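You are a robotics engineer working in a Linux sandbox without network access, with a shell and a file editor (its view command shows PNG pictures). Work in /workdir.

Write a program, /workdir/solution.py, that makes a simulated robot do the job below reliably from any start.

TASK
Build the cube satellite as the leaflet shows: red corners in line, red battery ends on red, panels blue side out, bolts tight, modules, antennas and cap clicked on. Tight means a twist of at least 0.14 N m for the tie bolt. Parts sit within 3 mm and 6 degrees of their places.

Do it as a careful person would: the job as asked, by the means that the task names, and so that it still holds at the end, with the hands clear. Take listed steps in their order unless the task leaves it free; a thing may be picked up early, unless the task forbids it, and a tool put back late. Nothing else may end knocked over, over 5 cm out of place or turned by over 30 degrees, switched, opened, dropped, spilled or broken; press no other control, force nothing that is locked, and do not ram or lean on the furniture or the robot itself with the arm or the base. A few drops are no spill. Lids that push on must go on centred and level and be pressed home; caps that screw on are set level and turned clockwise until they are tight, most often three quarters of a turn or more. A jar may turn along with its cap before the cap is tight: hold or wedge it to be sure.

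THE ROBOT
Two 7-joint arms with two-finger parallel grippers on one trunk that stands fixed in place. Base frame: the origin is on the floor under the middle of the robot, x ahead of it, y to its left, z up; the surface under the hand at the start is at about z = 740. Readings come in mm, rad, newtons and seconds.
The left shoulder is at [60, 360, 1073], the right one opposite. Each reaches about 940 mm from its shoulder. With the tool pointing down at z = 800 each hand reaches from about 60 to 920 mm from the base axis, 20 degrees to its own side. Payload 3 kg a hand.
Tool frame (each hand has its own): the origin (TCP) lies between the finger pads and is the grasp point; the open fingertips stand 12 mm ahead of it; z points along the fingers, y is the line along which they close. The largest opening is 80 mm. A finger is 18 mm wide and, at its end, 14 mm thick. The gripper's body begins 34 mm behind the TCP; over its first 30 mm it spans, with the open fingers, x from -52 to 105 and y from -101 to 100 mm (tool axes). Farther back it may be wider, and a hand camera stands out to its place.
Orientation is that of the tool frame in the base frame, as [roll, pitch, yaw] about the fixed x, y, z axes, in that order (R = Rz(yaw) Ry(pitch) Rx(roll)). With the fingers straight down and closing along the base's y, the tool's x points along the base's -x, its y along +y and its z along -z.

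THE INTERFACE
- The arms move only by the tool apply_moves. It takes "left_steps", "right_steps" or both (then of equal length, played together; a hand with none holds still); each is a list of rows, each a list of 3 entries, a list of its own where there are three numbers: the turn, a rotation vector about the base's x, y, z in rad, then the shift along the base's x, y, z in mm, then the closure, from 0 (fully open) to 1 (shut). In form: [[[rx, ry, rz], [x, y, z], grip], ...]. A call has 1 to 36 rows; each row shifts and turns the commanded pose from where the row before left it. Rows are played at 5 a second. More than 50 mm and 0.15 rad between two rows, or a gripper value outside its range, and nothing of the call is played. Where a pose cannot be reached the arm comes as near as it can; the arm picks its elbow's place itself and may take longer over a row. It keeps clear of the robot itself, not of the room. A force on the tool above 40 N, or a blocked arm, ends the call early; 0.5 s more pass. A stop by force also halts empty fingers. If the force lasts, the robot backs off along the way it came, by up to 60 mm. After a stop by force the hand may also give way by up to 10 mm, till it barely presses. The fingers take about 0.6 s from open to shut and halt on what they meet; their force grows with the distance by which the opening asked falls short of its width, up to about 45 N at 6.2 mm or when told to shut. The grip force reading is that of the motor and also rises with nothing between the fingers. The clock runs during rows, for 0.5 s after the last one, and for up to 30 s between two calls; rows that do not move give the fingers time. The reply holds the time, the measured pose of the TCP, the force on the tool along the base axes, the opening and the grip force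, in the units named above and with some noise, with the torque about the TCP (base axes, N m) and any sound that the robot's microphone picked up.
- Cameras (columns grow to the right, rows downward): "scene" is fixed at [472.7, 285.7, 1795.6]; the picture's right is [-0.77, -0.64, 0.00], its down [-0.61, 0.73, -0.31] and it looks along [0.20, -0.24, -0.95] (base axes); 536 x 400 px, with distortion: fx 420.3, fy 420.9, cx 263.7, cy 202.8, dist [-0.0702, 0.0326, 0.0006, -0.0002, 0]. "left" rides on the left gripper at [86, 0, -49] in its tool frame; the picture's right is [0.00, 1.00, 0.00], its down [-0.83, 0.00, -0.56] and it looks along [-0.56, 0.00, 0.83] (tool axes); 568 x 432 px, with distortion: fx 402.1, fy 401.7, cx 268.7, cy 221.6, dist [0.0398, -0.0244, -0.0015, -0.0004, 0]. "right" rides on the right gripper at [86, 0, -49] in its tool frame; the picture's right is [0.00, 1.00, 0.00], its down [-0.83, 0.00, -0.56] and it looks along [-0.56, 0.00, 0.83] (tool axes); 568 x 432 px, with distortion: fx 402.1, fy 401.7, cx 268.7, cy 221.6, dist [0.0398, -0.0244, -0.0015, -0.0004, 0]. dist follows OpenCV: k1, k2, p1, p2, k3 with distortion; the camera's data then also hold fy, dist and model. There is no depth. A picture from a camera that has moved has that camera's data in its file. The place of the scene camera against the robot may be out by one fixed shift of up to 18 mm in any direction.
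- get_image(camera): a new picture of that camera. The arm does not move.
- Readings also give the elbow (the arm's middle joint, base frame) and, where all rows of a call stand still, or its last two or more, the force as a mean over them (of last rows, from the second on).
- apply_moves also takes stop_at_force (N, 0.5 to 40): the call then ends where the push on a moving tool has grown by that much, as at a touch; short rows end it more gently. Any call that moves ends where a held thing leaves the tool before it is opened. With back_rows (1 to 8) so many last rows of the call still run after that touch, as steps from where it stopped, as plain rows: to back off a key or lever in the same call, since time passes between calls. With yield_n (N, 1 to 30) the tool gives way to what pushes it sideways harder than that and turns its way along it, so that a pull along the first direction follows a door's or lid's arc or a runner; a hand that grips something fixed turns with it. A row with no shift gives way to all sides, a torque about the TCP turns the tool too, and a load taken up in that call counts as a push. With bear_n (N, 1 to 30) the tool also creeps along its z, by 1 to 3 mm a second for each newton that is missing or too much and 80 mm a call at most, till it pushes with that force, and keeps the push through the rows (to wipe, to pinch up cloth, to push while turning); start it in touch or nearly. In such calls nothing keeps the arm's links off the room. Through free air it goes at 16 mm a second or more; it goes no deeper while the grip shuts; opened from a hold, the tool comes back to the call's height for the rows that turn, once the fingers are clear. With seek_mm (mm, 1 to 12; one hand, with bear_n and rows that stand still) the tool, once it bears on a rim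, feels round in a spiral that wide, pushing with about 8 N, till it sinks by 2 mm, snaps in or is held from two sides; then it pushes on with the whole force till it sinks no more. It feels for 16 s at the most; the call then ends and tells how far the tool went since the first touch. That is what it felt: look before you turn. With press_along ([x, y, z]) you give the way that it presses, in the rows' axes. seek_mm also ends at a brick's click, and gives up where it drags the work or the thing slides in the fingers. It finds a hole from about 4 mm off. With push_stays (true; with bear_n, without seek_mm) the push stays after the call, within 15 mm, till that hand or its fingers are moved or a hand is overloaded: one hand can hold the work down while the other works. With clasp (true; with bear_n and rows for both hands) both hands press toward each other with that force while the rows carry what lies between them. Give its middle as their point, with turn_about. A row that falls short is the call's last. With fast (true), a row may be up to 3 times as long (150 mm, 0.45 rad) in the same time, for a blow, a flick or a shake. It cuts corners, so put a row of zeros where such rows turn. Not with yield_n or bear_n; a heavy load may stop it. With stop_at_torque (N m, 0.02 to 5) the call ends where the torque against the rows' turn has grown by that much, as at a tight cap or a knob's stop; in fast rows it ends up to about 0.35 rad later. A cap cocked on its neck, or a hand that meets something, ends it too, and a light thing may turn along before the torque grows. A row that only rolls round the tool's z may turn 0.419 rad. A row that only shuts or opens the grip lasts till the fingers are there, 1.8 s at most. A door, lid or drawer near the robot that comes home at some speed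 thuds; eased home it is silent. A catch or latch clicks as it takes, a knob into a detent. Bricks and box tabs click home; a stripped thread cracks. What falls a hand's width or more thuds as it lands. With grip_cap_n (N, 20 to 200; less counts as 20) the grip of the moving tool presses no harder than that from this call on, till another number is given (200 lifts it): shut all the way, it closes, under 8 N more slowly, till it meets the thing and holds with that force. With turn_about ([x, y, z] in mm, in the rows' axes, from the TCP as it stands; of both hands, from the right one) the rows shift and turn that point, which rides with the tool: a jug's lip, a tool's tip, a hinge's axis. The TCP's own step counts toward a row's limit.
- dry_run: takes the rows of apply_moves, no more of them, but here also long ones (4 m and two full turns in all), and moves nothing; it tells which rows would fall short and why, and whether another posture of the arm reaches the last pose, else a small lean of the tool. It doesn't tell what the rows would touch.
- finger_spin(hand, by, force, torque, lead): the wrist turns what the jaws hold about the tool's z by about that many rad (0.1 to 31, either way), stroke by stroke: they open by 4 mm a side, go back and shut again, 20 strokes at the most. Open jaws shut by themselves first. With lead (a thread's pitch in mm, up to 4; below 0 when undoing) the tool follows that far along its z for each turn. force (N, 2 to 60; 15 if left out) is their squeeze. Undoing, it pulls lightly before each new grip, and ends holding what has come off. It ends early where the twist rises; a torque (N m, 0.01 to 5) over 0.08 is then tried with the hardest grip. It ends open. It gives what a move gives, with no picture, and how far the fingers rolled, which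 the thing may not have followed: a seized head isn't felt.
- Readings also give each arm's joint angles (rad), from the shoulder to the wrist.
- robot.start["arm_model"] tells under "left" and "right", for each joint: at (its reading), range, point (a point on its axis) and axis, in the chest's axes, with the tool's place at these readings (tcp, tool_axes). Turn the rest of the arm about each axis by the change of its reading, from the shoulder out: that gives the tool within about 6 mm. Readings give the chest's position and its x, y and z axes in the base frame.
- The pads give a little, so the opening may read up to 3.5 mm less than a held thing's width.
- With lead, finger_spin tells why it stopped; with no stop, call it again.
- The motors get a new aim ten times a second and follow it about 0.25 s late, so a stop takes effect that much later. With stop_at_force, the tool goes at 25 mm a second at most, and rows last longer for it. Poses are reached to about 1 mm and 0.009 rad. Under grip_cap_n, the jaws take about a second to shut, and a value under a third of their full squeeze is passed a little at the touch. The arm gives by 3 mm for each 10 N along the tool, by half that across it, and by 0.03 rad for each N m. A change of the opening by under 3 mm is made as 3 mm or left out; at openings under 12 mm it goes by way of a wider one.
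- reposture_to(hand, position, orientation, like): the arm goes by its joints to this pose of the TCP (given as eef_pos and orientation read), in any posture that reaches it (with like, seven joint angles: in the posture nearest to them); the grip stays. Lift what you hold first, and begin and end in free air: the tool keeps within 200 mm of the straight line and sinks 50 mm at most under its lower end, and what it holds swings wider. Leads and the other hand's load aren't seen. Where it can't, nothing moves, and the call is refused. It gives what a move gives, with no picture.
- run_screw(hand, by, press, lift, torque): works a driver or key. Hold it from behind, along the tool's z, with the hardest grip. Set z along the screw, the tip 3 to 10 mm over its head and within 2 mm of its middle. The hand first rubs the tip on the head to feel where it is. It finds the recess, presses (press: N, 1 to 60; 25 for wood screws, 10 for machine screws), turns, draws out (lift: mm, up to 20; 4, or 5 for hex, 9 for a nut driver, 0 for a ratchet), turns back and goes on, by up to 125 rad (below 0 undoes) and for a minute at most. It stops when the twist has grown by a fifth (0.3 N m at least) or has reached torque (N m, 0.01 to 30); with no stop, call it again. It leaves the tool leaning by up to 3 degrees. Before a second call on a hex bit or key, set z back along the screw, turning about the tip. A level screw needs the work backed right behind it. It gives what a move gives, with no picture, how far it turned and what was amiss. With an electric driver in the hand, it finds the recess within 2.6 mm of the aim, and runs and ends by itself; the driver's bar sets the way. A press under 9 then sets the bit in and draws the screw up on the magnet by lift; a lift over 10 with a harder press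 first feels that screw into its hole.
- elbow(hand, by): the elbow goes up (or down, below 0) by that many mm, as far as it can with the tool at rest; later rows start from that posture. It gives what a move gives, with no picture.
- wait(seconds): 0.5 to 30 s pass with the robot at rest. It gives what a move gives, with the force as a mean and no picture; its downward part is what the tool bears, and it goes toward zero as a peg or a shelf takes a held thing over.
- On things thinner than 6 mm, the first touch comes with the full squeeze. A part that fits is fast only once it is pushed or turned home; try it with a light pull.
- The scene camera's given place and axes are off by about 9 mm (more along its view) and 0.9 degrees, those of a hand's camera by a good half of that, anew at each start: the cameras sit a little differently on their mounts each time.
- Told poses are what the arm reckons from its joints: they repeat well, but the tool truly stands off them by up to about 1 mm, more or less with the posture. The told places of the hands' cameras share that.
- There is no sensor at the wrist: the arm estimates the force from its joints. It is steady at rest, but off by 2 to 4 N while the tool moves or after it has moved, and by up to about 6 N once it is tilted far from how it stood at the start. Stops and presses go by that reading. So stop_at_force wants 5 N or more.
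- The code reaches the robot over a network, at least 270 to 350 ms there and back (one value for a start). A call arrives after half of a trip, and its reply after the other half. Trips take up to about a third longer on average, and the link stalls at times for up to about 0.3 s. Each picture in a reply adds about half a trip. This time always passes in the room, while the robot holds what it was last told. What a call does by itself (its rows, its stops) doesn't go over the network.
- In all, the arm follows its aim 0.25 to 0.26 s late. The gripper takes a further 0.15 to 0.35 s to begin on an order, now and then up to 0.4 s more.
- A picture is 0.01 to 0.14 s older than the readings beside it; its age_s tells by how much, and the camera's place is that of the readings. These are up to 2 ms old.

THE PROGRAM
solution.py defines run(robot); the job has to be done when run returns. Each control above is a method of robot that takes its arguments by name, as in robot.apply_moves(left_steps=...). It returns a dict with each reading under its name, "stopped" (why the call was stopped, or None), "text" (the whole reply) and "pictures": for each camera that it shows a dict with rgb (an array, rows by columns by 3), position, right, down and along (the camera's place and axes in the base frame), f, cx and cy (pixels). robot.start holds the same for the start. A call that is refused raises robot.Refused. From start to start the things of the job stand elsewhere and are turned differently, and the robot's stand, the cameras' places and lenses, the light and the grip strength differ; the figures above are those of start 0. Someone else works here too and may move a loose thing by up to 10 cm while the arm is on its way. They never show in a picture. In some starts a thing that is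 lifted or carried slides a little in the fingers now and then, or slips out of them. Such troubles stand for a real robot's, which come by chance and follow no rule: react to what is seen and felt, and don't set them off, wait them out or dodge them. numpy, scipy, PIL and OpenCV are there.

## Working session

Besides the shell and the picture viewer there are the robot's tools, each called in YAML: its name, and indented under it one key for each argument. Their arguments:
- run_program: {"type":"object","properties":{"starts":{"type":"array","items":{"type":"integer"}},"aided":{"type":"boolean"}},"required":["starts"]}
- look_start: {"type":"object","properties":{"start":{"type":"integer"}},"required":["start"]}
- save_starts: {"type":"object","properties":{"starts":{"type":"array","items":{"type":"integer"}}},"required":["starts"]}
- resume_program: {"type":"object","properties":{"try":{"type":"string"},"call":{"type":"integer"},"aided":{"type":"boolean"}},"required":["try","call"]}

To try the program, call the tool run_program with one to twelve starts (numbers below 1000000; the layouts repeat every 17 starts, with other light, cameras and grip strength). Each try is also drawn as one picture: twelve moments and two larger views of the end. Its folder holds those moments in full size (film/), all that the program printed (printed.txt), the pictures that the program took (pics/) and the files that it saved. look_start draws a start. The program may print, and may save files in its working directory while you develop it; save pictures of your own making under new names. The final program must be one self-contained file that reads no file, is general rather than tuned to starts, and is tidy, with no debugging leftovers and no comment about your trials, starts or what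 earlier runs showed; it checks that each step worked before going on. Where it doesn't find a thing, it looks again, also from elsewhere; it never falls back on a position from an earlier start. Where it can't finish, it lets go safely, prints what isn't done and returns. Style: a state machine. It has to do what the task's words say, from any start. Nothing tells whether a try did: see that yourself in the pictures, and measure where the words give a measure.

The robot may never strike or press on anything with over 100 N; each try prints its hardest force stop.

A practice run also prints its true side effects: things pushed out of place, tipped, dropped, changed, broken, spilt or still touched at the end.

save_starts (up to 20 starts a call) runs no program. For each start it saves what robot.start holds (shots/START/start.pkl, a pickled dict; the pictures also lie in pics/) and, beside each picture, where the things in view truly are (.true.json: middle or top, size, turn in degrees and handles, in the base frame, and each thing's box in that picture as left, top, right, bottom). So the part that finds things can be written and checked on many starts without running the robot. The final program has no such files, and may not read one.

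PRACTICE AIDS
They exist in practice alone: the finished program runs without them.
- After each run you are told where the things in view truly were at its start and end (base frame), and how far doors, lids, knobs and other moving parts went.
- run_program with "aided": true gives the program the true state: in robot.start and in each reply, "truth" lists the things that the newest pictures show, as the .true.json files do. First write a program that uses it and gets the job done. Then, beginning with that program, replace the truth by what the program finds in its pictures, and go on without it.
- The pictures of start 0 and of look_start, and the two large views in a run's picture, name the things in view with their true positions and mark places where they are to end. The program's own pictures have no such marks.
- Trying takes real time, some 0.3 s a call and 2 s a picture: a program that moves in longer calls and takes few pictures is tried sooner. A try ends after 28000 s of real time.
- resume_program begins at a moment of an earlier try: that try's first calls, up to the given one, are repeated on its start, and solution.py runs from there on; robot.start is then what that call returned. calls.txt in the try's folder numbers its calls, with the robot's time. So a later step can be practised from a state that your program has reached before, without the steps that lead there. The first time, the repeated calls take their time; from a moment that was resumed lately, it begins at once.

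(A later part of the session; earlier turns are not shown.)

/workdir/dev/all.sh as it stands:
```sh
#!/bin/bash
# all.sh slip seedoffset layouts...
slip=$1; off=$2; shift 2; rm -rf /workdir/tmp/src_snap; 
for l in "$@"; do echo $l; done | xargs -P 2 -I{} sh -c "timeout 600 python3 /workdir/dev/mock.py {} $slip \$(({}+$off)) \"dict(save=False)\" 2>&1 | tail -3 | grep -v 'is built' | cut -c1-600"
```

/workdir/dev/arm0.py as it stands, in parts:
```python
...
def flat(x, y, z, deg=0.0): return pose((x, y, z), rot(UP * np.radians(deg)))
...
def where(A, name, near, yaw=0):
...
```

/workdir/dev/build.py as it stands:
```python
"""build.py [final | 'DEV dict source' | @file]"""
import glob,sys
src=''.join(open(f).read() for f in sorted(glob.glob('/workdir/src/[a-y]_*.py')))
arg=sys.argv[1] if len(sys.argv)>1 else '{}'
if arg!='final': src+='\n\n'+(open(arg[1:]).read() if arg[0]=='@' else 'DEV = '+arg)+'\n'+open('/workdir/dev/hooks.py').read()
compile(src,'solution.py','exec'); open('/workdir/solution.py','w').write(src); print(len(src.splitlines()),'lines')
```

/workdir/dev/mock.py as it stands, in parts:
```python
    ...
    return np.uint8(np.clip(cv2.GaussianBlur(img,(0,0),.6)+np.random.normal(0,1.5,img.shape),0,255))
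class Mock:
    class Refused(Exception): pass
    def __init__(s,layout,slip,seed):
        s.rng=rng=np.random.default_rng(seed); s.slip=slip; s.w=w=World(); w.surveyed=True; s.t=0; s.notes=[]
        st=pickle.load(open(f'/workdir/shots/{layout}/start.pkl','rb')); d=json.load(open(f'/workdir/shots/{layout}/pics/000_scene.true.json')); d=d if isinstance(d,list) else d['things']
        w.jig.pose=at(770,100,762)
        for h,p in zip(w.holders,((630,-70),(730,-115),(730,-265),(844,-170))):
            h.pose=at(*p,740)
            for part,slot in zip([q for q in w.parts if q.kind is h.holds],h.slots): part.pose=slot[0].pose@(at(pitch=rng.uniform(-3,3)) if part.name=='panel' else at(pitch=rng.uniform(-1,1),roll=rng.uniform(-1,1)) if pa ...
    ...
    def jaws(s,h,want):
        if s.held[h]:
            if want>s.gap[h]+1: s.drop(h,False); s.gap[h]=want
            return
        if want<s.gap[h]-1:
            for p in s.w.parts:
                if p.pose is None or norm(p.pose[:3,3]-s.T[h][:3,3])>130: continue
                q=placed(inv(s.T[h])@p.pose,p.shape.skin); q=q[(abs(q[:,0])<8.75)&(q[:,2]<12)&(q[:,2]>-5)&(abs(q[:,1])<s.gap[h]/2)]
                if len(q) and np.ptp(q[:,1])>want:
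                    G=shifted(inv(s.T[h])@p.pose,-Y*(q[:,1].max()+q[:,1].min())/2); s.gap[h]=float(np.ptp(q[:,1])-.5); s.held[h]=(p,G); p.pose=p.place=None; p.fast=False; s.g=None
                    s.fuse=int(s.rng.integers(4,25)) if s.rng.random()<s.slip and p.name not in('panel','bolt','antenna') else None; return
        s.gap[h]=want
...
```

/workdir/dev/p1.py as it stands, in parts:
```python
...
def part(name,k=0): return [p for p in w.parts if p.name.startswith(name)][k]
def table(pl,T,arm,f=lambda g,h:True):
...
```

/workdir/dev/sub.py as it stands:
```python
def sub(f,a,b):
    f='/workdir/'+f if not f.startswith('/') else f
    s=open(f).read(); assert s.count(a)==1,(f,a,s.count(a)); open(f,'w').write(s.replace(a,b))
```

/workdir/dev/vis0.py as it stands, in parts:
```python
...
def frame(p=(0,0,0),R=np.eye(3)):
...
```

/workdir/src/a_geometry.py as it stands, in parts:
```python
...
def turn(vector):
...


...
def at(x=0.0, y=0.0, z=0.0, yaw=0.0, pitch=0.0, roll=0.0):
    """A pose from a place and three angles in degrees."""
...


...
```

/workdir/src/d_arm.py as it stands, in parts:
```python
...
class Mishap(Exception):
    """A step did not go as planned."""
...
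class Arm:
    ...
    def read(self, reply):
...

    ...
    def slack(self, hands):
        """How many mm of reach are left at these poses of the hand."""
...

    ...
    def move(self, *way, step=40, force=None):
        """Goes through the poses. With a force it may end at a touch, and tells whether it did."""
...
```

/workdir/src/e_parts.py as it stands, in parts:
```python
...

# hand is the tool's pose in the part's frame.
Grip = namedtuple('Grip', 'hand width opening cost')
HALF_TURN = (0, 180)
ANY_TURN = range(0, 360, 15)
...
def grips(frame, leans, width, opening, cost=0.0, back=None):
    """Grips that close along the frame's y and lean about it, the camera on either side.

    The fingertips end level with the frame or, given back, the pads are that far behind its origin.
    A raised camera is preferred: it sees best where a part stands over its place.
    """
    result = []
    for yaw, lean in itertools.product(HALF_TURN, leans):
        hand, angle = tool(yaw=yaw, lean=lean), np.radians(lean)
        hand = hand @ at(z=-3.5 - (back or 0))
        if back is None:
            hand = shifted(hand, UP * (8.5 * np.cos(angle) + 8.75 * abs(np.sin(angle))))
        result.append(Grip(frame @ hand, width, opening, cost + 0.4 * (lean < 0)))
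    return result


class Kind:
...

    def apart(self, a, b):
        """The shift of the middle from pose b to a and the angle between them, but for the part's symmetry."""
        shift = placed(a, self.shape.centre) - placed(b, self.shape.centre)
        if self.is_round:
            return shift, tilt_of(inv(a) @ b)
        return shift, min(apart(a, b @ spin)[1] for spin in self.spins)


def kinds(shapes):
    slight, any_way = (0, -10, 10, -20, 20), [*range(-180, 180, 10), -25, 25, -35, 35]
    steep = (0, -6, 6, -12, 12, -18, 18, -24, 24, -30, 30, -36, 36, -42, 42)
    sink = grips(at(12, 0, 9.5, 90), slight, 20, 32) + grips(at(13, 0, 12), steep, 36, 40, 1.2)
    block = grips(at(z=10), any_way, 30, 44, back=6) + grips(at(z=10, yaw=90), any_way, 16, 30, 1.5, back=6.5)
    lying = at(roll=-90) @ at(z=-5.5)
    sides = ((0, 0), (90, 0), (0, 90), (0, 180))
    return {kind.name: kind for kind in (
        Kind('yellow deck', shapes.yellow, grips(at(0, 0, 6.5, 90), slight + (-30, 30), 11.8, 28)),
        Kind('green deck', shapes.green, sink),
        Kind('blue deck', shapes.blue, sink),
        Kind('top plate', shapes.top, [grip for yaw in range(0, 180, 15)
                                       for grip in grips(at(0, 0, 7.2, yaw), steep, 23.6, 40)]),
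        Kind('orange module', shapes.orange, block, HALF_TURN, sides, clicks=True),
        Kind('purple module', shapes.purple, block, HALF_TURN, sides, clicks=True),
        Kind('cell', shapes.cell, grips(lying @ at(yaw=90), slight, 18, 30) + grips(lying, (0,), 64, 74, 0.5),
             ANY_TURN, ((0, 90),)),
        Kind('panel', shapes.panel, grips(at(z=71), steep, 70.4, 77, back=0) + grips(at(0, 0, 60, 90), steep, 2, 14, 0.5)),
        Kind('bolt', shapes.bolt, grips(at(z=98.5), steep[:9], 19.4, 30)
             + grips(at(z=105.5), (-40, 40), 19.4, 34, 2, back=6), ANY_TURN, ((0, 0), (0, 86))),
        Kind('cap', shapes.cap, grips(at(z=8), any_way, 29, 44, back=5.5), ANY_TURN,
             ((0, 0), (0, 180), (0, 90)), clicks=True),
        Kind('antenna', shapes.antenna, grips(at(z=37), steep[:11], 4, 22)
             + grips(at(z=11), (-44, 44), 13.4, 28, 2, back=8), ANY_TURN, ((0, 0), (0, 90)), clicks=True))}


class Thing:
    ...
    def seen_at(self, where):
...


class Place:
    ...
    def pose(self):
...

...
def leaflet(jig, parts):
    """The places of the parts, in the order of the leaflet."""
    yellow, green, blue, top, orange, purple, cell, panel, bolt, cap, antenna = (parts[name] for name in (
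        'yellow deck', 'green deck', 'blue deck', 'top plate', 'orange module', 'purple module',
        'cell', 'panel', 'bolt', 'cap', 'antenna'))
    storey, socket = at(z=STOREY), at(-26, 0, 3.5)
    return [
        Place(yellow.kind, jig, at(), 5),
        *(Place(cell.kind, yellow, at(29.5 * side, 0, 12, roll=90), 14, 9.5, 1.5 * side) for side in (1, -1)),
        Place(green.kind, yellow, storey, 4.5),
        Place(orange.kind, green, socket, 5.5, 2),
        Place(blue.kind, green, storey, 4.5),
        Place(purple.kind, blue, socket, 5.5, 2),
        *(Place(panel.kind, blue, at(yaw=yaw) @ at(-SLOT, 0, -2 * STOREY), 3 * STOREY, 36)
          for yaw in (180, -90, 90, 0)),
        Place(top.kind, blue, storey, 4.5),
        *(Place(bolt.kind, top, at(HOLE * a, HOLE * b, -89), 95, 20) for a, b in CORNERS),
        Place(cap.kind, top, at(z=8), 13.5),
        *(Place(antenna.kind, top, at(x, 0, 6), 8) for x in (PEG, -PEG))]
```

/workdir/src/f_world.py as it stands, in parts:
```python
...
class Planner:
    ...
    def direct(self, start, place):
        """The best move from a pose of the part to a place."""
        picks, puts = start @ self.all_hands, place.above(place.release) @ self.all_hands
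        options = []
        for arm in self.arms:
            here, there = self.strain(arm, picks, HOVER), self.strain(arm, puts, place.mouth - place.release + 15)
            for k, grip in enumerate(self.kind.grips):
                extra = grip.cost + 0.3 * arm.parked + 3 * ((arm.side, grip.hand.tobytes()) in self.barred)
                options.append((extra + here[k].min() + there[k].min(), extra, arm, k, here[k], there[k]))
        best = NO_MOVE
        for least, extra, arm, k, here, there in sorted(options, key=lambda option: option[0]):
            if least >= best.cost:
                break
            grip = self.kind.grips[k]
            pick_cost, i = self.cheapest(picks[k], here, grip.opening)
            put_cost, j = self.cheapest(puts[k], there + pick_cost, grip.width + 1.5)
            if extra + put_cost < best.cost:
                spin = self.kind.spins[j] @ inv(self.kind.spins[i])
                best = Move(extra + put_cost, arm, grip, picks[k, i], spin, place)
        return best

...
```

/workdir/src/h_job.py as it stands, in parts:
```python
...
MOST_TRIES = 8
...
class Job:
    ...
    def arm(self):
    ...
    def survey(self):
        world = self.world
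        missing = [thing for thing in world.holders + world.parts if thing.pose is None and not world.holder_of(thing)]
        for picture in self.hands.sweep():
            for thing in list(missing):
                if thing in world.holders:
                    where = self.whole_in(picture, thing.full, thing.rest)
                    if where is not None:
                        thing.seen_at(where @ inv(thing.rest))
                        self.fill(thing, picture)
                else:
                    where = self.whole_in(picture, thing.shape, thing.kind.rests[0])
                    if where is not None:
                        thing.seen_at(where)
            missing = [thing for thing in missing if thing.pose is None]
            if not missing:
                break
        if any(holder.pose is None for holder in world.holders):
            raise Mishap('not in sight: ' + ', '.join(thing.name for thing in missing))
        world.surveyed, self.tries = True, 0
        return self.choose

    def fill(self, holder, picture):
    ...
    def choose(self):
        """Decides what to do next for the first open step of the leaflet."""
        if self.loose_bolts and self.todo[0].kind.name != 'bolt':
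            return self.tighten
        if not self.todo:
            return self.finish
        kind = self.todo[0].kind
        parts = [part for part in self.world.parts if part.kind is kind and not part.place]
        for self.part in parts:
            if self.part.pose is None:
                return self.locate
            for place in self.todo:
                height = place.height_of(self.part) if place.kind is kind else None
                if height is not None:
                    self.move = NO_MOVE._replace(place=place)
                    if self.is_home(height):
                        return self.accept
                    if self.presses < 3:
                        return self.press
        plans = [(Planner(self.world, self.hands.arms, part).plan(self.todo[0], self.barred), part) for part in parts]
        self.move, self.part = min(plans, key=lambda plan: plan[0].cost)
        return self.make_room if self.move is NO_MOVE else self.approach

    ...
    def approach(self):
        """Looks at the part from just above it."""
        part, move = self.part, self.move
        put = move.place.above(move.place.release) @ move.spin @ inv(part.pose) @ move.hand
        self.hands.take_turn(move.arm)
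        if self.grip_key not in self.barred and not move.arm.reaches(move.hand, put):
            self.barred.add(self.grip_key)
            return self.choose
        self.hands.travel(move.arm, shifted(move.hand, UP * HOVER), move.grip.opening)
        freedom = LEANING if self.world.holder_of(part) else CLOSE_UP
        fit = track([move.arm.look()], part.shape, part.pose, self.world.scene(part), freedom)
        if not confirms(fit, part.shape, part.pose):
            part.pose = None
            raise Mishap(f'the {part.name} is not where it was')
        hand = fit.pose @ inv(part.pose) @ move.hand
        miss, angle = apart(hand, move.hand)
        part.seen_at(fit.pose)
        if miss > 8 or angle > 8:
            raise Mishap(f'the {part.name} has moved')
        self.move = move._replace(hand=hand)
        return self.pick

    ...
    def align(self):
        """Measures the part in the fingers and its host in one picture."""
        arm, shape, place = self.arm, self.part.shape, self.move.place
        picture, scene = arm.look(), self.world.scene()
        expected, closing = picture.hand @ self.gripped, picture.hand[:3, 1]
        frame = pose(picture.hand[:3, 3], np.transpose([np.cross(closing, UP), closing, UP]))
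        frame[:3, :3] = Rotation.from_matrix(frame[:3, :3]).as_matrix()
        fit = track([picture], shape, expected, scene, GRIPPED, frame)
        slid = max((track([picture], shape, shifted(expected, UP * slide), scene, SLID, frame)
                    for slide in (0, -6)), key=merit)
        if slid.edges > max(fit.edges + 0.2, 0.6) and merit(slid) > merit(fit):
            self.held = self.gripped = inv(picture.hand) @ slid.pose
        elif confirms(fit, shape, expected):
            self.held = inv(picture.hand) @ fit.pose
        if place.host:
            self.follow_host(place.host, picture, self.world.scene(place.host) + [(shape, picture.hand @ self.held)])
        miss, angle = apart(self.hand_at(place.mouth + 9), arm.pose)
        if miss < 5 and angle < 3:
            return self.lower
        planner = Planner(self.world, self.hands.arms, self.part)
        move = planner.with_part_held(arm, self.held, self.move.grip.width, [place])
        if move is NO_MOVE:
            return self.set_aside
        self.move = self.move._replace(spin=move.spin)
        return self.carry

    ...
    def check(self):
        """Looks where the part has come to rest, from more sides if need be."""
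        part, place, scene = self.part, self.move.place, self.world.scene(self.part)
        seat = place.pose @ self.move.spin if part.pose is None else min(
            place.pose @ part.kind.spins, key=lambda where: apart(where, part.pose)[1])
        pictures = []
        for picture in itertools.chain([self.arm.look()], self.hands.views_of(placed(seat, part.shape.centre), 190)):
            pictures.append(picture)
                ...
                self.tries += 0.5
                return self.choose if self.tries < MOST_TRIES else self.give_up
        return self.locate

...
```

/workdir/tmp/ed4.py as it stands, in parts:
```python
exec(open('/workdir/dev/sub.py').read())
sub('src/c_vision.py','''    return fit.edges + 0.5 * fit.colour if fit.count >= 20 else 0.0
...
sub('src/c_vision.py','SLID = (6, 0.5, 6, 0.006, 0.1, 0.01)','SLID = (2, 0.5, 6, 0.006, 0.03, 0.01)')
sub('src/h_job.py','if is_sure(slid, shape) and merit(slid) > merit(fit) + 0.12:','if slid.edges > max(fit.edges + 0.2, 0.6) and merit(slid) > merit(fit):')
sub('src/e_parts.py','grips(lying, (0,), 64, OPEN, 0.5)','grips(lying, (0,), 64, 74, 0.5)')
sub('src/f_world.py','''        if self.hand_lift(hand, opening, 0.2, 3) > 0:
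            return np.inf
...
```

```bash
cd /workdir; cat > tmp/ed5.py <<'EOF'
exec(open('/workdir/dev/sub.py').read())
sub('src/e_parts.py','''# hand is the tool's pose in the part's frame.
Grip = namedtuple('Grip', 'hand width opening cost')
''','''# hand is the tool's pose in the part's frame. A rough grip only serves to move a part on the table.
Grip = namedtuple('Grip', 'hand width opening cost rough', defaults=[False])
''')
sub('src/e_parts.py','cost + 0.4 * (lean < 0)))','cost + (0.4 - lean / 40) * (lean < 0)))')
sub('src/e_parts.py','''    lying = at(roll=-90)''','''    block += [grip._replace(rough=True) for yaw in (-28, -14, 14, 28)
              for grip in grips(at(z=10, yaw=yaw), (0, 15, 30, -15), 32, 46, 1, back=6)]
    lying = at(roll=-90)''')
sub('src/e_parts.py','for yaw in (180, -90, 90, 0))','for yaw in (-90, 180, 90, 0))')
sub('src/e_parts.py','''    def apart(self, a, b):''','''    def unspun(self, where, before):
        """A newly fitted pose; a round part keeps the turn about its axis that it had before."""
        if not self.is_round:
            return where
        return pose(where[:3, 3], turn(np.cross(before[:3, 2], where[:3, 2])) @ before[:3, :3])

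    def apart(self, a, b):''')
sub('src/f_world.py','''            for k, grip in enumerate(self.kind.grips):
''','''            for k, grip in enumerate(self.kind.grips):
                if grip.rough and place.host:
                    continue
''')
sub('src/h_job.py','''        hand = fit.pose @ inv(part.pose) @ move.hand
        miss, angle = apart(hand, move.hand)
        part.seen_at(fit.pose)
        if miss > 8 or angle > 8:
            raise Mishap(f'the {part.name} has moved')
''','''        hand = part.kind.unspun(fit.pose, part.pose) @ inv(part.pose) @ move.hand
        miss, angle = apart(hand, move.hand)
        part.seen_at(part.kind.unspun(fit.pose, part.pose))
        if miss > 8 or angle > 8 or move.arm.slack(hand) < 2:
            self.tries += 0.5
            return self.choose
''')
sub('src/h_job.py','''            self.held = self.gripped = inv(picture.hand) @ slid.pose''','''            self.held = self.gripped = inv(picture.hand) @ self.part.kind.unspun(slid.pose, expected)''')
sub('src/h_job.py','''            self.held = inv(picture.hand) @ fit.pose''','''            self.held = inv(picture.hand) @ self.part.kind.unspun(fit.pose, expected)''')
sub('src/h_job.py','''        if self.loose_bolts and self.todo[0].kind.name != 'bolt':
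            return self.tighten
        if not self.todo:
            return self.finish
''','''        if not self.todo:
            return self.finish
        if self.tries >= MOST_TRIES:
            return self.give_up
        if self.loose_bolts and self.todo[0].kind.name != 'bolt':
            return self.tighten
''')
sub('src/h_job.py','''                return self.choose if self.tries < MOST_TRIES else self.give_up
''','''                return self.choose
''')
EOF
python3 tmp/ed5.py; time dev/all.sh 0 0 9 10 6 12; grep "plan panel" tmp/mock/*/out.txt | grep "^tmp/mock/\(6\|12\)_" | cut -c1-200
```

```text
t1046 rt53 blocked  | mishaps None
10 10 undone [] ['cap lies at (607.8 -145.2 740.0 y-0.0 t0.0)']
t1170 rt48 blocked panel,panel,panel,panel,panel,panel,panel,panel,panel,panel,panel,panel,panel,panel,panel,panel,panel,panel,panel,panel,panel | mishaps None
6 6 undone [] ['COLLISION 0.9 at (820.0 -218.0 833.8 y-90 l36)', 'COLLISION 0.8 at (820.1 -218.1 833.9 y-90 l36)', 'COLLISION 0.6 at (820.2 -218.9 834.1 y-90 l36)', 'COLLISION 0.9 at (820.0 -217.3 833.9 y-90 l36)', 'COLLISION 1.2 at (819.4 -218.2 833.9 y-90 l36)', 'COLLISION 0.7 at (820.1 -219.7 834.1 y-90 l36)', 'COLLISION 0.7 at (820.2 -216.6 834.1 y-90 l36)']
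t1051 rt37 blocked  | mishaps None
12 12 undone [] ['purple module lies at (611.1 -165.5 739.6 y-45.0 t0.0)']
Not done: panel, panel, panel, panel, top plate, bolt, bolt, bolt, bolt, cap, antenna, antenna
t1002 rt360 blocked panel,panel,panel,panel,panel,panel,panel,panel,panel | mishaps ['panel:the panel is not in sight', 'panel:the panel is not in sight']
9 9 undone ['top plate', 'panel', 'panel', 'panel', 'panel', 'bolt', 'bolt', 'bolt', 'bolt', 'cap', 'antenna', 'antenna'] ['orange module lies at (616.9 -149.0 739.6 y-0.0 t0.0)', 'panel lies at (769.2 191.8 741.0 y-90.0 t90.0)']
tmp/mock/12_12/out.txt:  plan panel (819.8 -216.2 744.0 y-0.0 t0.1) right cost 5.7 w 2 pick (819.7 -218.1 818.9 y-90 l36) put (768.1 146.0 872.7 y180 l36) to (770.1 146.0 761.8 y-90.1 t0.0) FINAL
tmp/mock/12_12/out.txt:  plan panel (819.8 -124.2 743.8 y-0.0 t0.1) right cost 9.2 w 70.4 pick (819.3 -124.0 818.3 y180 l6) put (820.0 -216.0 818.5 y-0 l6) to (819.8 -216.2 744.0 y180.0 t0.1) RELAY
tmp/mock/12_12/out.txt:  plan panel (820.2 -216.1 744.0 y-180.0 t0.1) right cost 5.9 w 70.4 pick (818.1 -216.0 817.9 y-180 l36) put (814.4 99.6 871.8 y180 l36) to (816.5 99.7 762.0 y180.0 t0.1) FINAL
tmp/mock/12_12/out.txt:  plan panel (867.8 -124.2 743.9 y-0.0 t0.1) right cost 3.2 w 70.4 pick (866.3 -124.0 818.1 y-180 l24) put (770.1 51.7 872.0 y-90 l24) to (770.1 53.2 761.8 y90.0 t0.1) FINAL
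tmp/mock/12_12/out.txt:  plan panel (867.8 -216.2 744.1 y-0.0 t0.1) right cost 0.9 w 70.4 pick (866.9 -216.0 818.5 y180 l12) put (723.1 99.7 872.4 y180 l12) to (723.9 99.7 761.9 y-0.1 t0.1) FINAL
tmp/mock/6_6/out.txt:  plan panel (820.3 -215.9 744.1 y-0.1 t0.1) right cost 5.5 w 2 pick (820.3 -217.9 819.0 y-90 l36) put (768.3 146.8 872.8 y180 l36) to (770.4 146.8 761.9 y-90.0 t0.0) FINAL
tmp/mock/6_6/out.txt:  plan panel (819.8 -215.9 744.0 y-0.1 t0.1) right cost 5.5 w 2 pick (819.9 -218.0 818.9 y-90 l36) put (768.3 146.9 872.8 y180 l36) to (770.4 146.8 762.0 y-90.0 t0.0) FINAL
tmp/mock/6_6/out.txt:  plan panel (820.5 -123.9 744.1 y-0.1 t0.1) right cost 9.5 w 70.4 pick (820.2 -123.8 818.6 y180 l6) put (820.7 -216.0 818.7 y-0 l6) to (820.2 -216.0 744.2 y180.0 t0.2) RELAY
tmp/mock/6_6/out.txt:  plan panel (820.0 -215.7 743.9 y180.0 t0.1) right cost 6.0 w 70.4 pick (818.1 -215.7 817.8 y180 l36) put (814.7 100.4 871.8 y180 l36) to (816.7 100.3 761.9 y180.0 t0.0) FINAL
tmp/mock/6_6/out.txt:  plan panel (868.5 -124.0 744.0 y-0.1 t0.1) right cost 3.2 w 70.4 pick (867.2 -124.0 818.2 y180 l24) put (770.2 52.6 872.2 y-90 l24) to (770.3 54.0 762.0 y89.9 t0.0) FINAL
tmp/mock/6_6/out.txt:  plan panel (868.3 -216.0 744.1 y-0.1 t0.1) right cost 0.9 w 70.4 pick (867.6 -216.0 818.5 y180 l12) put (723.4 100.5 872.4 y180 l12) to (724.1 100.5 762.0 y-0.1 t0.0) FINAL
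real	6m0.486s
user	8m13.172s
sys	0m2.361s
```

```bash
cd /workdir; n=$(grep -n "plan panel" tmp/mock/6_6/out.txt | head -1 | cut -d: -f1); sed -n "$n,$((n+40))p" tmp/mock/6_6/out.txt | cut -c1-200
```

```text
  plan panel (820.3 -215.9 744.1 y-0.1 t0.1) right cost 5.5 w 2 pick (820.3 -217.9 819.0 y-90 l36) put (768.3 146.8 872.8 y180 l36) to (770.4 146.8 761.9 y-90.0 t0.0) FINAL
APPROACH t287 cpu24 rt24 tries 0 panel
      #175 r n20 (820.4 -217.9 864.0 y-90 l36) gap 14.0 gf 0 F [0, 0, 0]
      #176 look r (820.4 -217.9 864.0 y-90 l36)
    [177] track panel (821.0 -216.0 744.1 y0.8 t0.6) e0.61 c0.50 n146 d[ 0.8 -0.1  0. ] 0.1s
  truth [ 822.1 -216.   785.3] 0.0 2.9 mine [ 820.8 -216.3  785.5]
PICK t293 cpu24 rt24 tries 0 panel
      #177 r n2 (820.6 -218.7 856.0 y-89 l36) gap 14.0 gf 0 F [0, 0, 0]
      #178 r n9 f7 (820.7 -218.7 818.9 y-89 l36) gap 14.0 gf 0 F [0, 0, 0]
      #179 r n3 (820.7 -218.7 818.9 y-89 l36) gap 2.8 gf 0 F [0, 0, 0]
      #180 r n2 (820.7 -218.7 826.9 y-89 l36) gap 2.8 gf 0 F [0, 0, 0]
  held (821.1 -216.0 752.1 y0.8 t0.6) in hand [-17.96  -0.02  28.23] feeler 0
CARRY t299 cpu24 rt24 tries 0 panel
      #181 r n36 (776.2 92.0 935.6 y140 l31) gap 2.8 gf 0 F [0, 0, 0]
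      #182 r n9 (768.4 146.8 929.8 y180 l36) gap 2.8 gf 0 F [0, 0, 0]
ALIGN t310 cpu24 rt24 tries 0 panel
      #183 look r (768.4 146.8 929.8 y180 l36)
    [178] track panel (770.1 146.6 855.0 y-90.2 t0.1) e0.30 c0.50 n84 d[-0.3 -0.2 -0. ] 0.1s
    [179] track panel (770.3 145.6 856.4 y-90.3 t0.7) e0.43 c0.50 n88 d[-0.1 -1.3  1.4] 0.1s
    [180] track panel (770.0 145.4 850.3 y-90.1 t0.7) e0.45 c0.50 n83 d[-0.4 -1.4  1.3] 0.1s
    [181] track blue deck (770.4 100.5 818.0 y-0.1 t0.0) e0.82 c0.99 n403 d[0.  0.1 0.1] 0.1s
  held (770.4 146.8 855.0 y-90.0 t0.0) in hand [-17.96  -0.02  28.23] feeler 0
  truth [770.7 148.5 896.2] 0 0 mine [770.4 146.8 896.4]
LOWER t310 cpu24 rt24 tries 0 panel
      #184 r n3 (768.4 146.8 923.8 y180 l36) gap 2.8 gf 0 F [0, 0, 0]
      #185 r n8 f6 (768.4 146.8 918.8 y180 l36) gap 2.8 gf 0 F [0, 0, 0] the force on the tool changed
      #186 r n4 (768.4 146.8 929.8 y180 l36) gap 2.8 gf 0 F [0, 0, 0]
  lowered BLOCKED h 93.0
ALIGN t315 cpu24 rt24 tries 0 panel
      #187 look r (768.4 146.8 929.8 y180 l36)
    [182] track panel (770.1 146.6 855.0 y-90.2 t0.1) e0.30 c0.50 n84 d[-0.3 -0.3 -0. ] 0.1s
    [183] track panel (770.2 145.5 856.5 y-90.3 t0.8) e0.47 c0.50 n88 d[-0.2 -1.3  1.5] 0.1s
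    [184] track panel (770.0 145.3 850.8 y-90.2 t0.7) e0.42 c0.50 n85 d[-0.4 -1.5  1.8] 0.1s
    [185] track blue deck (770.4 100.4 818.0 y-0.0 t0.0) e0.83 c0.99 n403 d[ 0.  -0.1  0. ] 0.1s
  held (770.4 146.8 855.0 y-90.0 t0.0) in hand [-17.96  -0.02  28.23] feeler 1
  truth [770.7 148.6 896.2] 0 0 mine [770.4 146.8 896.4]
LOWER t316 cpu25 rt25 tries 0 panel
      #188 r n3 (768.3 146.8 923.8 y180 l36) gap 2.8 gf 0 F [0, 0, 0]
      #189 r n8 f6 (768.4 146.8 918.8 y180 l36) gap 2.8 gf 0 F [0, 0, 0] the force on the tool changed
      #190 r n4 (768.4 146.8 929.8 y180 l36) gap 2.8 gf 0 F [0, 0, 0]
  lowered BLOCKED h 93.0
```

```bash
cd /workdir; cat > tmp/ed6.py <<'EOF'
exec(open('/workdir/dev/sub.py').read())
sub('dev/mock.py',"s.held[h]=(p,G); p.pose","G=flat(p,G,s,h); s.held[h]=(p,G); p.pose")
sub('dev/mock.py',"class Mock:","""def flat(p,G,s,h):
    if p.name=='panel' and abs(G[1,0])>.9:
        G=pose(axes=turn(np.cross(G[:3,0],Y*np.sign(G[1,0]))))@G; G[1,3]=0; s.gap[h]=1.5
    return G
class Mock:""")
EOF
python3 tmp/ed6.py; python3 dev/build.py '{}'; nohup dev/all.sh 0 0 $(seq 0 16) > tmp/all1.txt 2>&1 &
```

```text
1810 lines
```

run_program:
  starts: [3,5,6,7]
  aided: true

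```text
start 3: the program ran to its end; ended at 320 s after 167 calls; force stops 0; side effects: none; picture: runs/026_start3/film.png
truly, at the start (base frame, mm): yellow battery deck middle [619.0, 250.0, 757.0], turned -80.0 degrees; green computer deck middle [643.0, 448.0, 757.0], turned -103.0 degrees; blue radio deck middle [807.0, 290.0, 757.0], turned -111.0 degrees; top plate middle [801.0, 467.0, 751.0], turned -106.0 degrees; battery cell middle [609.0, -70.0, 755.0], turned -90.0 degrees; battery cell middle [651.0, -69.0, 755.0], turned -92.0 degrees; solar panel middle [820.0, -124.0, 785.0], turned -90.0 degrees; solar panel middle [820.0, -216.0, 785.0], turned -90.0 degrees; solar panel middle [868.0, -124.0, 785.0], turned -90.0 degrees; solar panel middle [870.0, -216.0, 785.0], turned -90.0 degrees; orange plug in module middle [654.0, -171.0, 750.0], turned -62.0 degrees; purple plug in module middle [598.0, -179.0, 750.0], turned -87.0 degrees; tie bolt middle [730.0, -50.0, 800.0], turned -90.0 degrees; tie bolt middle [730.0, -94.0, 800.0], turned -90.0 degrees; tie bolt middle [730.0, -138.0, 800.0], turned -90.0 degrees; tie bolt middle [730.0, -182.0, 800.0], turned -90.0 degrees
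truly, at the end (base frame, mm): yellow battery deck middle [770.0, 100.0, 779.0], turned -90.0 degrees; green computer deck middle [770.0, 100.0, 807.0], turned -90.0 degrees; blue radio deck middle [807.0, 290.0, 757.0], turned -111.0 degrees; top plate middle [801.0, 467.0, 751.0], turned -106.0 degrees; battery cell middle [740.0, 99.0, 774.0], turned -90.0 degrees; solar panel middle [820.0, -124.0, 785.0], turned -90.0 degrees; solar panel middle [820.0, -216.0, 785.0], turned -90.0 degrees; solar panel middle [868.0, -124.0, 785.0], turned -90.0 degrees; solar panel middle [870.0, -216.0, 785.0], turned -90.0 degrees; orange plug in module middle [744.0, 100.0, 804.0], turned -90.0 degrees; purple plug in module middle [598.0, -179.0, 750.0], turned -87.0 degrees; tie bolt middle [730.0, -50.0, 800.0], turned -90.0 degrees; tie bolt middle [730.0, -94.0, 800.0], turned -90.0 degrees; tie bolt middle [730.0, -138.0, 800.0], turned -90.0 degrees; tie bolt middle [730.0, -182.0, 800.0], turned -90.0 degrees; whip antenna middle [730.0, -245.0, 783.0], turned -90.0 degrees
While letting go: the hand did not arrive
Stopped: the hand did not arrive
Not done: orange module, blue deck, purple module, panel, panel, panel, panel, top plate, bolt, bolt, bolt, bolt, cap, antenna, antenna
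t320 rt471 blocked  | mishaps ['orange module:the hand did not arrive', 'orange module:the hand did not arrive', 'orange module:the hand did not arrive', 'orange module:the hand did not arrive', 'orange module:the hand did not arrive', 'orange module:the hand did not arrive', 'orange module:the hand did not arrive']

start 5: the program ran to its end; ended at 335 s after 163 calls; force stops 0; side effects: none; picture: runs/026_start5/film.png
truly, at the start (base frame, mm): yellow battery deck middle [623.0, 253.0, 757.0], turned -91.0 degrees; green computer deck middle [632.0, 434.0, 757.0], turned -118.0 degrees; blue radio deck middle [750.0, 274.0, 757.0], turned -92.0 degrees; top plate middle [792.0, 446.0, 751.0], turned -89.0 degrees; battery cell middle [609.0, -70.0, 755.0], turned -90.0 degrees; battery cell middle [651.0, -70.0, 755.0], turned -90.0 degrees; solar panel middle [820.0, -124.0, 785.0], turned -90.0 degrees; solar panel middle [820.0, -216.0, 785.0], turned -90.0 degrees; solar panel middle [868.0, -124.0, 785.0], turned -90.0 degrees; solar panel middle [870.0, -216.0, 785.0], turned -90.0 degrees; orange plug in module middle [685.0, -216.0, 750.0], turned -101.0 degrees; purple plug in module middle [656.0, -147.0, 750.0], turned -118.0 degrees; tie bolt middle [730.0, -50.0, 800.0], turned -90.0 degrees; tie bolt middle [730.0, -94.0, 800.0], turned -90.0 degrees; tie bolt middle [730.0, -138.0, 800.0], turned -90.0 degrees; tie bolt middle [730.0, -182.0, 800.0], turned -90.0 degrees
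truly, at the end (base frame, mm): yellow battery deck middle [770.0, 100.0, 779.0], turned -90.0 degrees; green computer deck middle [771.0, 100.0, 807.0], turned -90.0 degrees; blue radio deck middle [750.0, 274.0, 757.0], turned -92.0 degrees; top plate middle [792.0, 446.0, 751.0], turned -89.0 degrees; battery cell middle [741.0, 99.0, 774.0], turned -90.0 degrees; solar panel middle [820.0, -124.0, 785.0], turned -90.0 degrees; solar panel middle [820.0, -216.0, 785.0], turned -90.0 degrees; solar panel middle [868.0, -124.0, 785.0], turned -90.0 degrees; solar panel middle [870.0, -216.0, 785.0], turned -90.0 degrees; orange plug in module middle [745.0, 100.0, 804.0], turned -90.0 degrees; purple plug in module middle [656.0, -147.0, 750.0], turned -118.0 degrees; tie bolt middle [730.0, -50.0, 800.0], turned -90.0 degrees; tie bolt middle [730.0, -94.0, 800.0], turned -90.0 degrees; tie bolt middle [730.0, -138.0, 800.0], turned -90.0 degrees; tie bolt middle [730.0, -182.0, 800.0], turned -90.0 degrees; whip antenna middle [730.0, -245.0, 783.0], turned -90.0 degrees
Stopped: the fingers met something above the orange module
Not done: orange module, blue deck, purple module, panel, panel, panel, panel, top plate, bolt, bolt, bolt, bolt, cap, antenna, antenna
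t334 rt499 blocked  | mishaps ['orange module:the hand did not arrive', 'orange module:the hand did not arrive', 'orange module:the hand did not arrive', 'orange module:the hand did not arrive', 'orange module:the hand did not arrive', 'orange module:the hand did not arrive', 'orange module:the fingers met something above the orange mo', 'orange module:the fingers met something above the orange mo']

start 6: the program ran to its end; ended at 416 s after 221 calls; force stops 2, the hardest at 40 N; side effects: cs crystal is still touched; picture: runs/026_start6/film.png
truly, at the start (base frame, mm): yellow battery deck middle [648.0, 261.0, 757.0], turned -115.0 degrees; green computer deck middle [645.0, 460.0, 757.0], turned -102.0 degrees; blue radio deck middle [804.0, 275.0, 757.0], turned -105.0 degrees; top plate middle [802.0, 457.0, 751.0], turned -112.0 degrees; battery cell middle [609.0, -70.0, 755.0], turned -90.0 degrees; battery cell middle [651.0, -70.0, 755.0], turned -90.0 degrees; solar panel middle [820.0, -124.0, 785.0], turned -90.0 degrees; solar panel middle [820.0, -216.0, 785.0], turned -90.0 degrees; solar panel middle [868.0, -124.0, 785.0], turned -90.0 degrees; solar panel middle [870.0, -216.0, 785.0], turned -90.0 degrees; orange plug in module middle [618.0, -161.0, 750.0], turned -110.0 degrees; purple plug in module middle [668.0, -262.0, 750.0], turned -78.0 degrees; tie bolt middle [730.0, -50.0, 800.0], turned -90.0 degrees; tie bolt middle [730.0, -94.0, 800.0], turned -90.0 degrees; tie bolt middle [730.0, -138.0, 800.0], turned -90.0 degrees; tie bolt middle [730.0, -182.0, 800.0], turned -90.0 degrees
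truly, at the end (base frame, mm): yellow battery deck middle [770.0, 100.0, 779.0], turned -90.0 degrees; green computer deck middle [770.0, 100.0, 807.0], turned -90.0 degrees; blue radio deck middle [770.0, 100.0, 835.0], turned -90.0 degrees; top plate middle [802.0, 457.0, 751.0], turned -112.0 degrees; battery cell middle [799.0, 100.0, 774.0], turned -90.0 degrees; solar panel middle [820.0, -124.0, 785.0], turned -90.0 degrees; solar panel middle [820.0, -216.0, 785.0], turned -90.0 degrees; solar panel middle [868.0, -124.0, 785.0], turned -90.0 degrees; solar panel middle [870.0, -216.0, 785.0], turned -90.0 degrees; purple plug in module middle [400.0, -519.0, 994.0], turned -90.0 degrees; tie bolt middle [730.0, -50.0, 800.0], turned -90.0 degrees; tie bolt middle [730.0, -94.0, 800.0], turned -90.0 degrees; tie bolt middle [730.0, -138.0, 800.0], turned -90.0 degrees; tie bolt middle [730.0, -182.0, 800.0], turned -90.0 degrees; whip antenna middle [730.0, -245.0, 783.0], turned -90.0 degrees; whip antenna middle [730.0, -285.0, 783.0], turned -90.0 degrees
While letting go: the hand did not arrive
Stopped: the hand did not arrive
Not done: purple module, panel, panel, panel, panel, top plate, bolt, bolt, bolt, bolt, cap, antenna, antenna
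t415 rt718 blocked orange,purple,purple,purple,purple,purple,purple,purple,purple,purple,purple | mishaps ['orange module:the hand did not arrive', 'orange module:the hand did not arrive', 'orange module:the hand did not arrive', 'orange module:the hand did not arrive']

start 7: the program ran to its end; ended at 451 s after 231 calls; force stops 0; side effects: none; picture: runs/026_start7/film.png
truly, at the start (base frame, mm): yellow battery deck middle [660.0, 298.0, 757.0], turned -66.0 degrees; green computer deck middle [673.0, 433.0, 757.0], turned -91.0 degrees; blue radio deck middle [871.0, 262.0, 757.0], turned -83.0 degrees; top plate middle [852.0, 421.0, 751.0], turned -113.0 degrees; battery cell middle [609.0, -70.0, 755.0], turned -90.0 degrees; battery cell middle [652.0, -66.0, 755.0], turned -90.0 degrees; solar panel middle [820.0, -124.0, 785.0], turned -90.0 degrees; solar panel middle [820.0, -216.0, 785.0], turned -90.0 degrees; solar panel middle [868.0, -124.0, 785.0], turned -90.0 degrees; solar panel middle [870.0, -216.0, 785.0], turned -90.0 degrees; orange plug in module middle [644.0, -183.0, 750.0], turned -90.0 degrees; purple plug in module middle [600.0, -231.0, 750.0], turned -111.0 degrees; tie bolt middle [730.0, -50.0, 800.0], turned -90.0 degrees; tie bolt middle [730.0, -94.0, 800.0], turned -90.0 degrees; tie bolt middle [730.0, -138.0, 800.0], turned -90.0 degrees; tie bolt middle [730.0, -182.0, 800.0], turned -90.0 degrees
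truly, at the end (base frame, mm): yellow battery deck middle [770.0, 100.0, 779.0], turned -90.0 degrees; green computer deck middle [770.0, 100.0, 807.0], turned -90.0 degrees; blue radio deck middle [871.0, 262.0, 757.0], turned -83.0 degrees; top plate middle [852.0, 421.0, 751.0], turned -113.0 degrees; battery cell middle [741.0, 100.0, 774.0], turned -90.0 degrees; solar panel middle [820.0, -124.0, 785.0], turned -90.0 degrees; solar panel middle [820.0, -216.0, 785.0], turned -90.0 degrees; solar panel middle [868.0, -124.0, 785.0], turned -90.0 degrees; solar panel middle [870.0, -216.0, 785.0], turned -90.0 degrees; orange plug in module middle [744.0, 100.0, 804.0], turned -90.0 degrees; purple plug in module middle [600.0, -231.0, 750.0], turned -111.0 degrees; tie bolt middle [730.0, -50.0, 800.0], turned -90.0 degrees; tie bolt middle [730.0, -94.0, 800.0], turned -90.0 degrees; tie bolt middle [730.0, -138.0, 800.0], turned -90.0 degrees; tie bolt middle [730.0, -182.0, 800.0], turned -90.0 degrees; whip antenna middle [730.0, -245.0, 783.0], turned -90.0 degrees
Stopped: the fingers met something above the orange module
Not done: orange module, blue deck, purple module, panel, panel, panel, panel, top plate, bolt, bolt, bolt, bolt, cap, antenna, antenna
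t451 rt673 blocked green,green,green,green,green,orange,orange,orange | mishaps ['orange module:the hand did not arrive', 'orange module:the hand did not arrive', 'orange module:the hand did not arrive', 'orange module:the hand did not arrive', 'orange module:the hand did not arrive', 'orange module:the hand did not arrive', 'orange module:the fingers met something above the orange mo']
```

```bash
cd /workdir; cat tmp/all1.txt | grep -v "undone \[\] \[\]" | cut -c1-300; grep -h "mount" runs/026_*/out.txt; n=$(grep -n "plan orange" runs/026_start3/out.txt | head -1 | cut -d: -f1); sed -n "$n,$((n+58))p" runs/026_start3/out.txt | cut -c1-230
```

```text
t1020 rt54 blocked  | mishaps None
t1040 rt64 blocked  | mishaps None
t1030 rt84 blocked panel,panel,panel | mishaps None
3 3 undone [] ['COLLISION 0.7 at (721.6 99.8 919.1 y-180 l12)', 'COLLISION 0.7 at (721.4 99.7 919.1 y-180 l12)', 'COLLISION 0.7 at (720.7 99.7 919.1 y-180 l12)']
t1047 rt91 blocked  | mishaps None
t1067 rt60 blocked  | mishaps None
t1100 rt67 blocked  | mishaps None
t1029 rt65 blocked  | mishaps None
t1043 rt55 blocked  | mishaps ['top plate:the fingers met something above the top plate']
Not done: panel, panel, panel, top plate, bolt, bolt, bolt, bolt, cap, antenna, antenna
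t1125 rt462 blocked panel | mishaps ['panel:no grip takes the panel to its place', 'panel:the panel is not where it was', 'panel:the panel is not where it was', 'panel:the panel is not in sight', 'panel:the panel is not in sight']
2 2 undone ['top plate', 'panel', 'bolt', 'bolt', 'bolt', 'bolt', 'cap', 'antenna', 'antenna'] []
t1047 rt53 blocked  | mishaps None
9 9 undone [] ['orange module lies at (616.8 -149.1 739.6 y0.0 t0.0)']
t1083 rt56 blocked cap,cap,cap | mishaps None
10 10 undone [] ['cap lies at (607.7 -145.4 740.0 y-0.0 t0.0)']
t1057 rt61 blocked panel,panel | mishaps None
t1068 rt54 blocked purple,purple,purple | mishaps None
12 12 undone [] ['purple module lies at (611.0 -165.4 739.6 y-45.0 t0.0)']
Not done: cell, green deck, orange module, blue deck, purple module, panel, panel, panel, panel, top plate, bolt, bolt, bolt, bolt, cap, antenna, antenna
t198 rt20 blocked  | mishaps ['cell:the fingers met something above the cell', 'cell:the fingers met something above the cell', 'cell:the fingers met something above the cell', 'cell:the fingers met something above the cell', 'cell:the fingers met something above the cell', 'cell:the fingers met som
14 14 undone ['green deck', 'blue deck', 'top plate', 'orange module', 'purple module', 'cell', 'panel', 'panel', 'panel', 'panel', 'bolt', 'bolt', 'bolt', 'bolt', 'cap', 'antenna', 'antenna'] ['COLLISION 10.4 at (650.0 -31.5 792.8 y-91 l-15)', 'COLLISION 21.4 at (650.8 -68.9 808.8 y-90 l-20)', 'COL
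t1050 rt49 blocked  | mishaps ['panel:the panel is not where it was']
t1062 rt48 blocked panel,panel,panel | mishaps ['panel:the panel is not where it was']
  mount left [ 3.32 -2.91  6.82] [ 1.45 -2.97 -2.56] jig (770.3 99.8 762.0 y0.0 t0.0) bias [ 0.    0.   -0.08]
  mount right [-2.14 -0.5  -3.37] [ 4.53 -9.25 -0.72] jig (770.3 99.8 762.0 y0.0 t0.0) bias [0.43 0.02 0.09]
  mount left [ 4.89  2.68 -2.91] [11.97  0.07 -0.85] jig (770.6 99.8 762.0 y0.1 t0.0) bias [ 0.    0.   -0.75]
  mount right [-2.53  1.97 -5.95] [-2.13  3.23 -6.3 ] jig (770.6 99.8 762.0 y0.1 t0.0) bias [-0.83  1.58 -0.25]
  mount left [-0.95  4.06  0.22] [-1.44  5.89 -7.09] jig (769.9 99.8 762.0 y-0.1 t0.0) bias [0.   0.   0.19]
  mount right [ 1.76  0.17 -1.07] [10.6   2.93 -4.06] jig (769.9 99.8 762.0 y-0.1 t0.0) bias [ 0.41 -1.05  3.58]
  mount left [ 0.62 -1.64  6.05] [ 6.07 -3.23 -2.17] jig (769.5 100.5 762.0 y0.1 t0.0) bias [0.   0.   0.47]
  mount right [ 2.23  1.59 -2.88] [ 6.46 -9.6   8.3 ] jig (769.5 100.5 762.0 y0.1 t0.0) bias [-0.28  0.22  0.45]
  plan orange module (654.3 -170.7 739.5 y28.4 t0.2) left cost 1.6 w 30 pick (652.9 -171.4 758.9 y28 l-10) put (742.7 100.1 814.3 y0 l-10) to (744.3 100.1 792.9 y0.1 t0.0) FINAL
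APPROACH t229 cpu33 rt330 tries 0 orange module
      #119 l n21 (652.6 -171.7 803.3 y28 l-10) gap 43.7 gf 0 F [-1, 0, 0]
      #120 look l (652.6 -171.7 803.3 y28 l-10)
    [139] track orange module (655.2 -169.7 739.7 y28.2 t0.2) e0.77 c0.73 n115 d[0.9 1.  0.1] 0.1s
  truth [654.0, -171.0, 750.0] -62.0 0 mine [ 655.2 -169.7  750.2]
PICK t236 cpu33 rt337 tries 0 orange module
      #121 l n2 (653.6 -170.9 796.4 y28 l-10) gap 43.7 gf 0 F [0, 1, -1]
      #122 l n9 f7 (653.5 -170.8 759.4 y28 l-10) gap 43.7 gf 0 F [0, 0, 0]
      #123 l n3 (653.5 -170.9 759.6 y28 l-10) gap 29.4 gf 22 F [0, 0, 0]
      #124 l n2 (653.6 -170.7 766.9 y28 l-10) gap 29.4 gf 22 F [1, 0, -2]
  held (655.5 -169.7 747.0 y28.3 t0.1) in hand [-0.44  0.    9.62] feeler 0
CARRY t243 cpu33 rt344 tries 0 orange module
      #125 l n17 (742.1 100.3 827.7 y0 l-10) gap 29.4 gf 22 F [2, 0, -2]
ALIGN t248 cpu33 rt349 tries 0 orange module
      #126 look l (742.1 100.3 827.7 y0 l-10)
    [140] track orange module (743.2 100.2 807.8 y0.3 t0.2) e0.85 c1.00 n20 d[-1.  -0.1 -0. ] 0.1s
    [141] track orange module (743.9 100.2 808.3 y0.3 t0.2) e0.89 c1.00 n18 d[-0.3 -0.1  0.5] 0.1s
    [142] track orange module (744.3 100.1 808.1 y0.3 t0.2) e0.89 c1.00 n18 d[ 0.  -0.1  6.3] 0.1s
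    [143] track green deck (770.4 100.7 790.0 y0.2 t0.1) e0.73 c0.87 n260 d[0.1 0.6 0.6] 0.1s
  held (743.2 100.2 807.8 y0.3 t0.2) in hand [ 0.51 -0.06  9.48] feeler 0
  truth [742.0, 100.0, 819.0] -90.0 0 mine [743.2 100.2 818.3]
LOWER t248 cpu34 rt351 tries 0 orange module
      #127 l n3 (743.5 100.9 821.7 y-0 l-10) gap 29.4 gf 22 F [1, -2, 0]
      #128 l n6 f6 (743.6 100.4 815.2 y0 l-10) gap 29.4 gf 22 F [0, -1, -1]
  lowered in h 1.7
RELEASE t252 cpu34 rt359 tries 0 orange module
      #129 l n3 (743.6 100.4 815.3 y0 l-10) gap 36.4 gf 0 F [0, -1, 0]
      #130 l n4 (743.6 100.7 830.4 y0 l-10) gap 36.4 gf 0 F [0, 0, -1]
      #131 l n3 (743.5 100.6 860.3 y0 l-10) gap 36.4 gf 0 F [0, -1, 0]
CHECK t256 cpu34 rt364 tries 0 orange module
      #132 look l (743.5 100.6 860.3 y0 l-10)
    [148] track orange module (743.9 100.4 795.7 y0.2 t0.6) e0.99 c0.67 n97 d[ 0.2 -0.1 -0. ] 0.2s
  rests (743.7 100.5 795.7 y0.2 t0.0) vs seat [-0.7 -0.2  2.2] 0.1 fast False
  truth [744.0, 100.0, 805.0] -90.0 0 mine [743.7 100.5 806.3]
CHOOSE t256 cpu34 rt366 tries 0.5 orange module
PRESS t256 cpu34 rt366 tries 0.5 orange module
      #133 l n4 (743.9 99.8 848.5 y-0 l0) gap 0.0 gf 15 F [0, 1, -2]
      #134 l n4 (743.8 99.8 833.5 y-0 l0) gap 0.0 gf 15 F [-1, -1, 1]
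      #135 l n11 f27 (744.3 99.7 826.5 y0 l-0) gap 0.0 gf 15 F [-6, 2, 21] heard: snap
  !! MISHAP Mishap the hand did not arrive
RECOVER t264 cpu34 rt377 tries 1.5 orange module
      #136 l n4 (743.5 100.3 839.2 y0 l-0) gap 0.0 gf 15 F [0, 0, -2]
  !! MISHAP Mishap the hand did not arrive
RECOVER t265 cpu34 rt381 tries 2.5 orange module
      #137 l n4 (743.5 100.3 864.1 y0 l-0) gap 0.0 gf 15 F [2, -1, -2]
CHOOSE t267 cpu34 rt383 tries 2.5 orange module
PRESS t267 cpu34 rt383 tries 2.5 orange module
      #138 l n3 (743.8 101.2 849.1 y0 l0) gap 0.0 gf 15 F [1, 0, 0]
      #139 l n4 (743.7 100.5 833.2 y0 l0) gap 0.0 gf 15 F [0, 0, 0]
      #140 l n12 f32 (745.1 99.8 826.3 y-0 l-0) gap 0.0 gf 15 F [-8, 4, 25]
  !! MISHAP Mishap the hand did not arrive
RECOVER t273 cpu34 rt394 tries 3.5 orange module
      #141 l n4 (744.1 100.2 836.5 y-0 l-0) gap 0.0 gf 15 F [1, 1, -1]
  !! MISHAP Mishap the hand did not arrive
RECOVER t275 cpu34 rt398 tries 4.5 orange module
      #142 l n4 (744.0 100.3 861.3 y-0 l-0) gap 0.0 gf 15 F [0, 0, -2]
CHOOSE t276 cpu34 rt400 tries 4.5 orange module
PRESS t276 cpu34 rt400 tries 4.5 orange module
```

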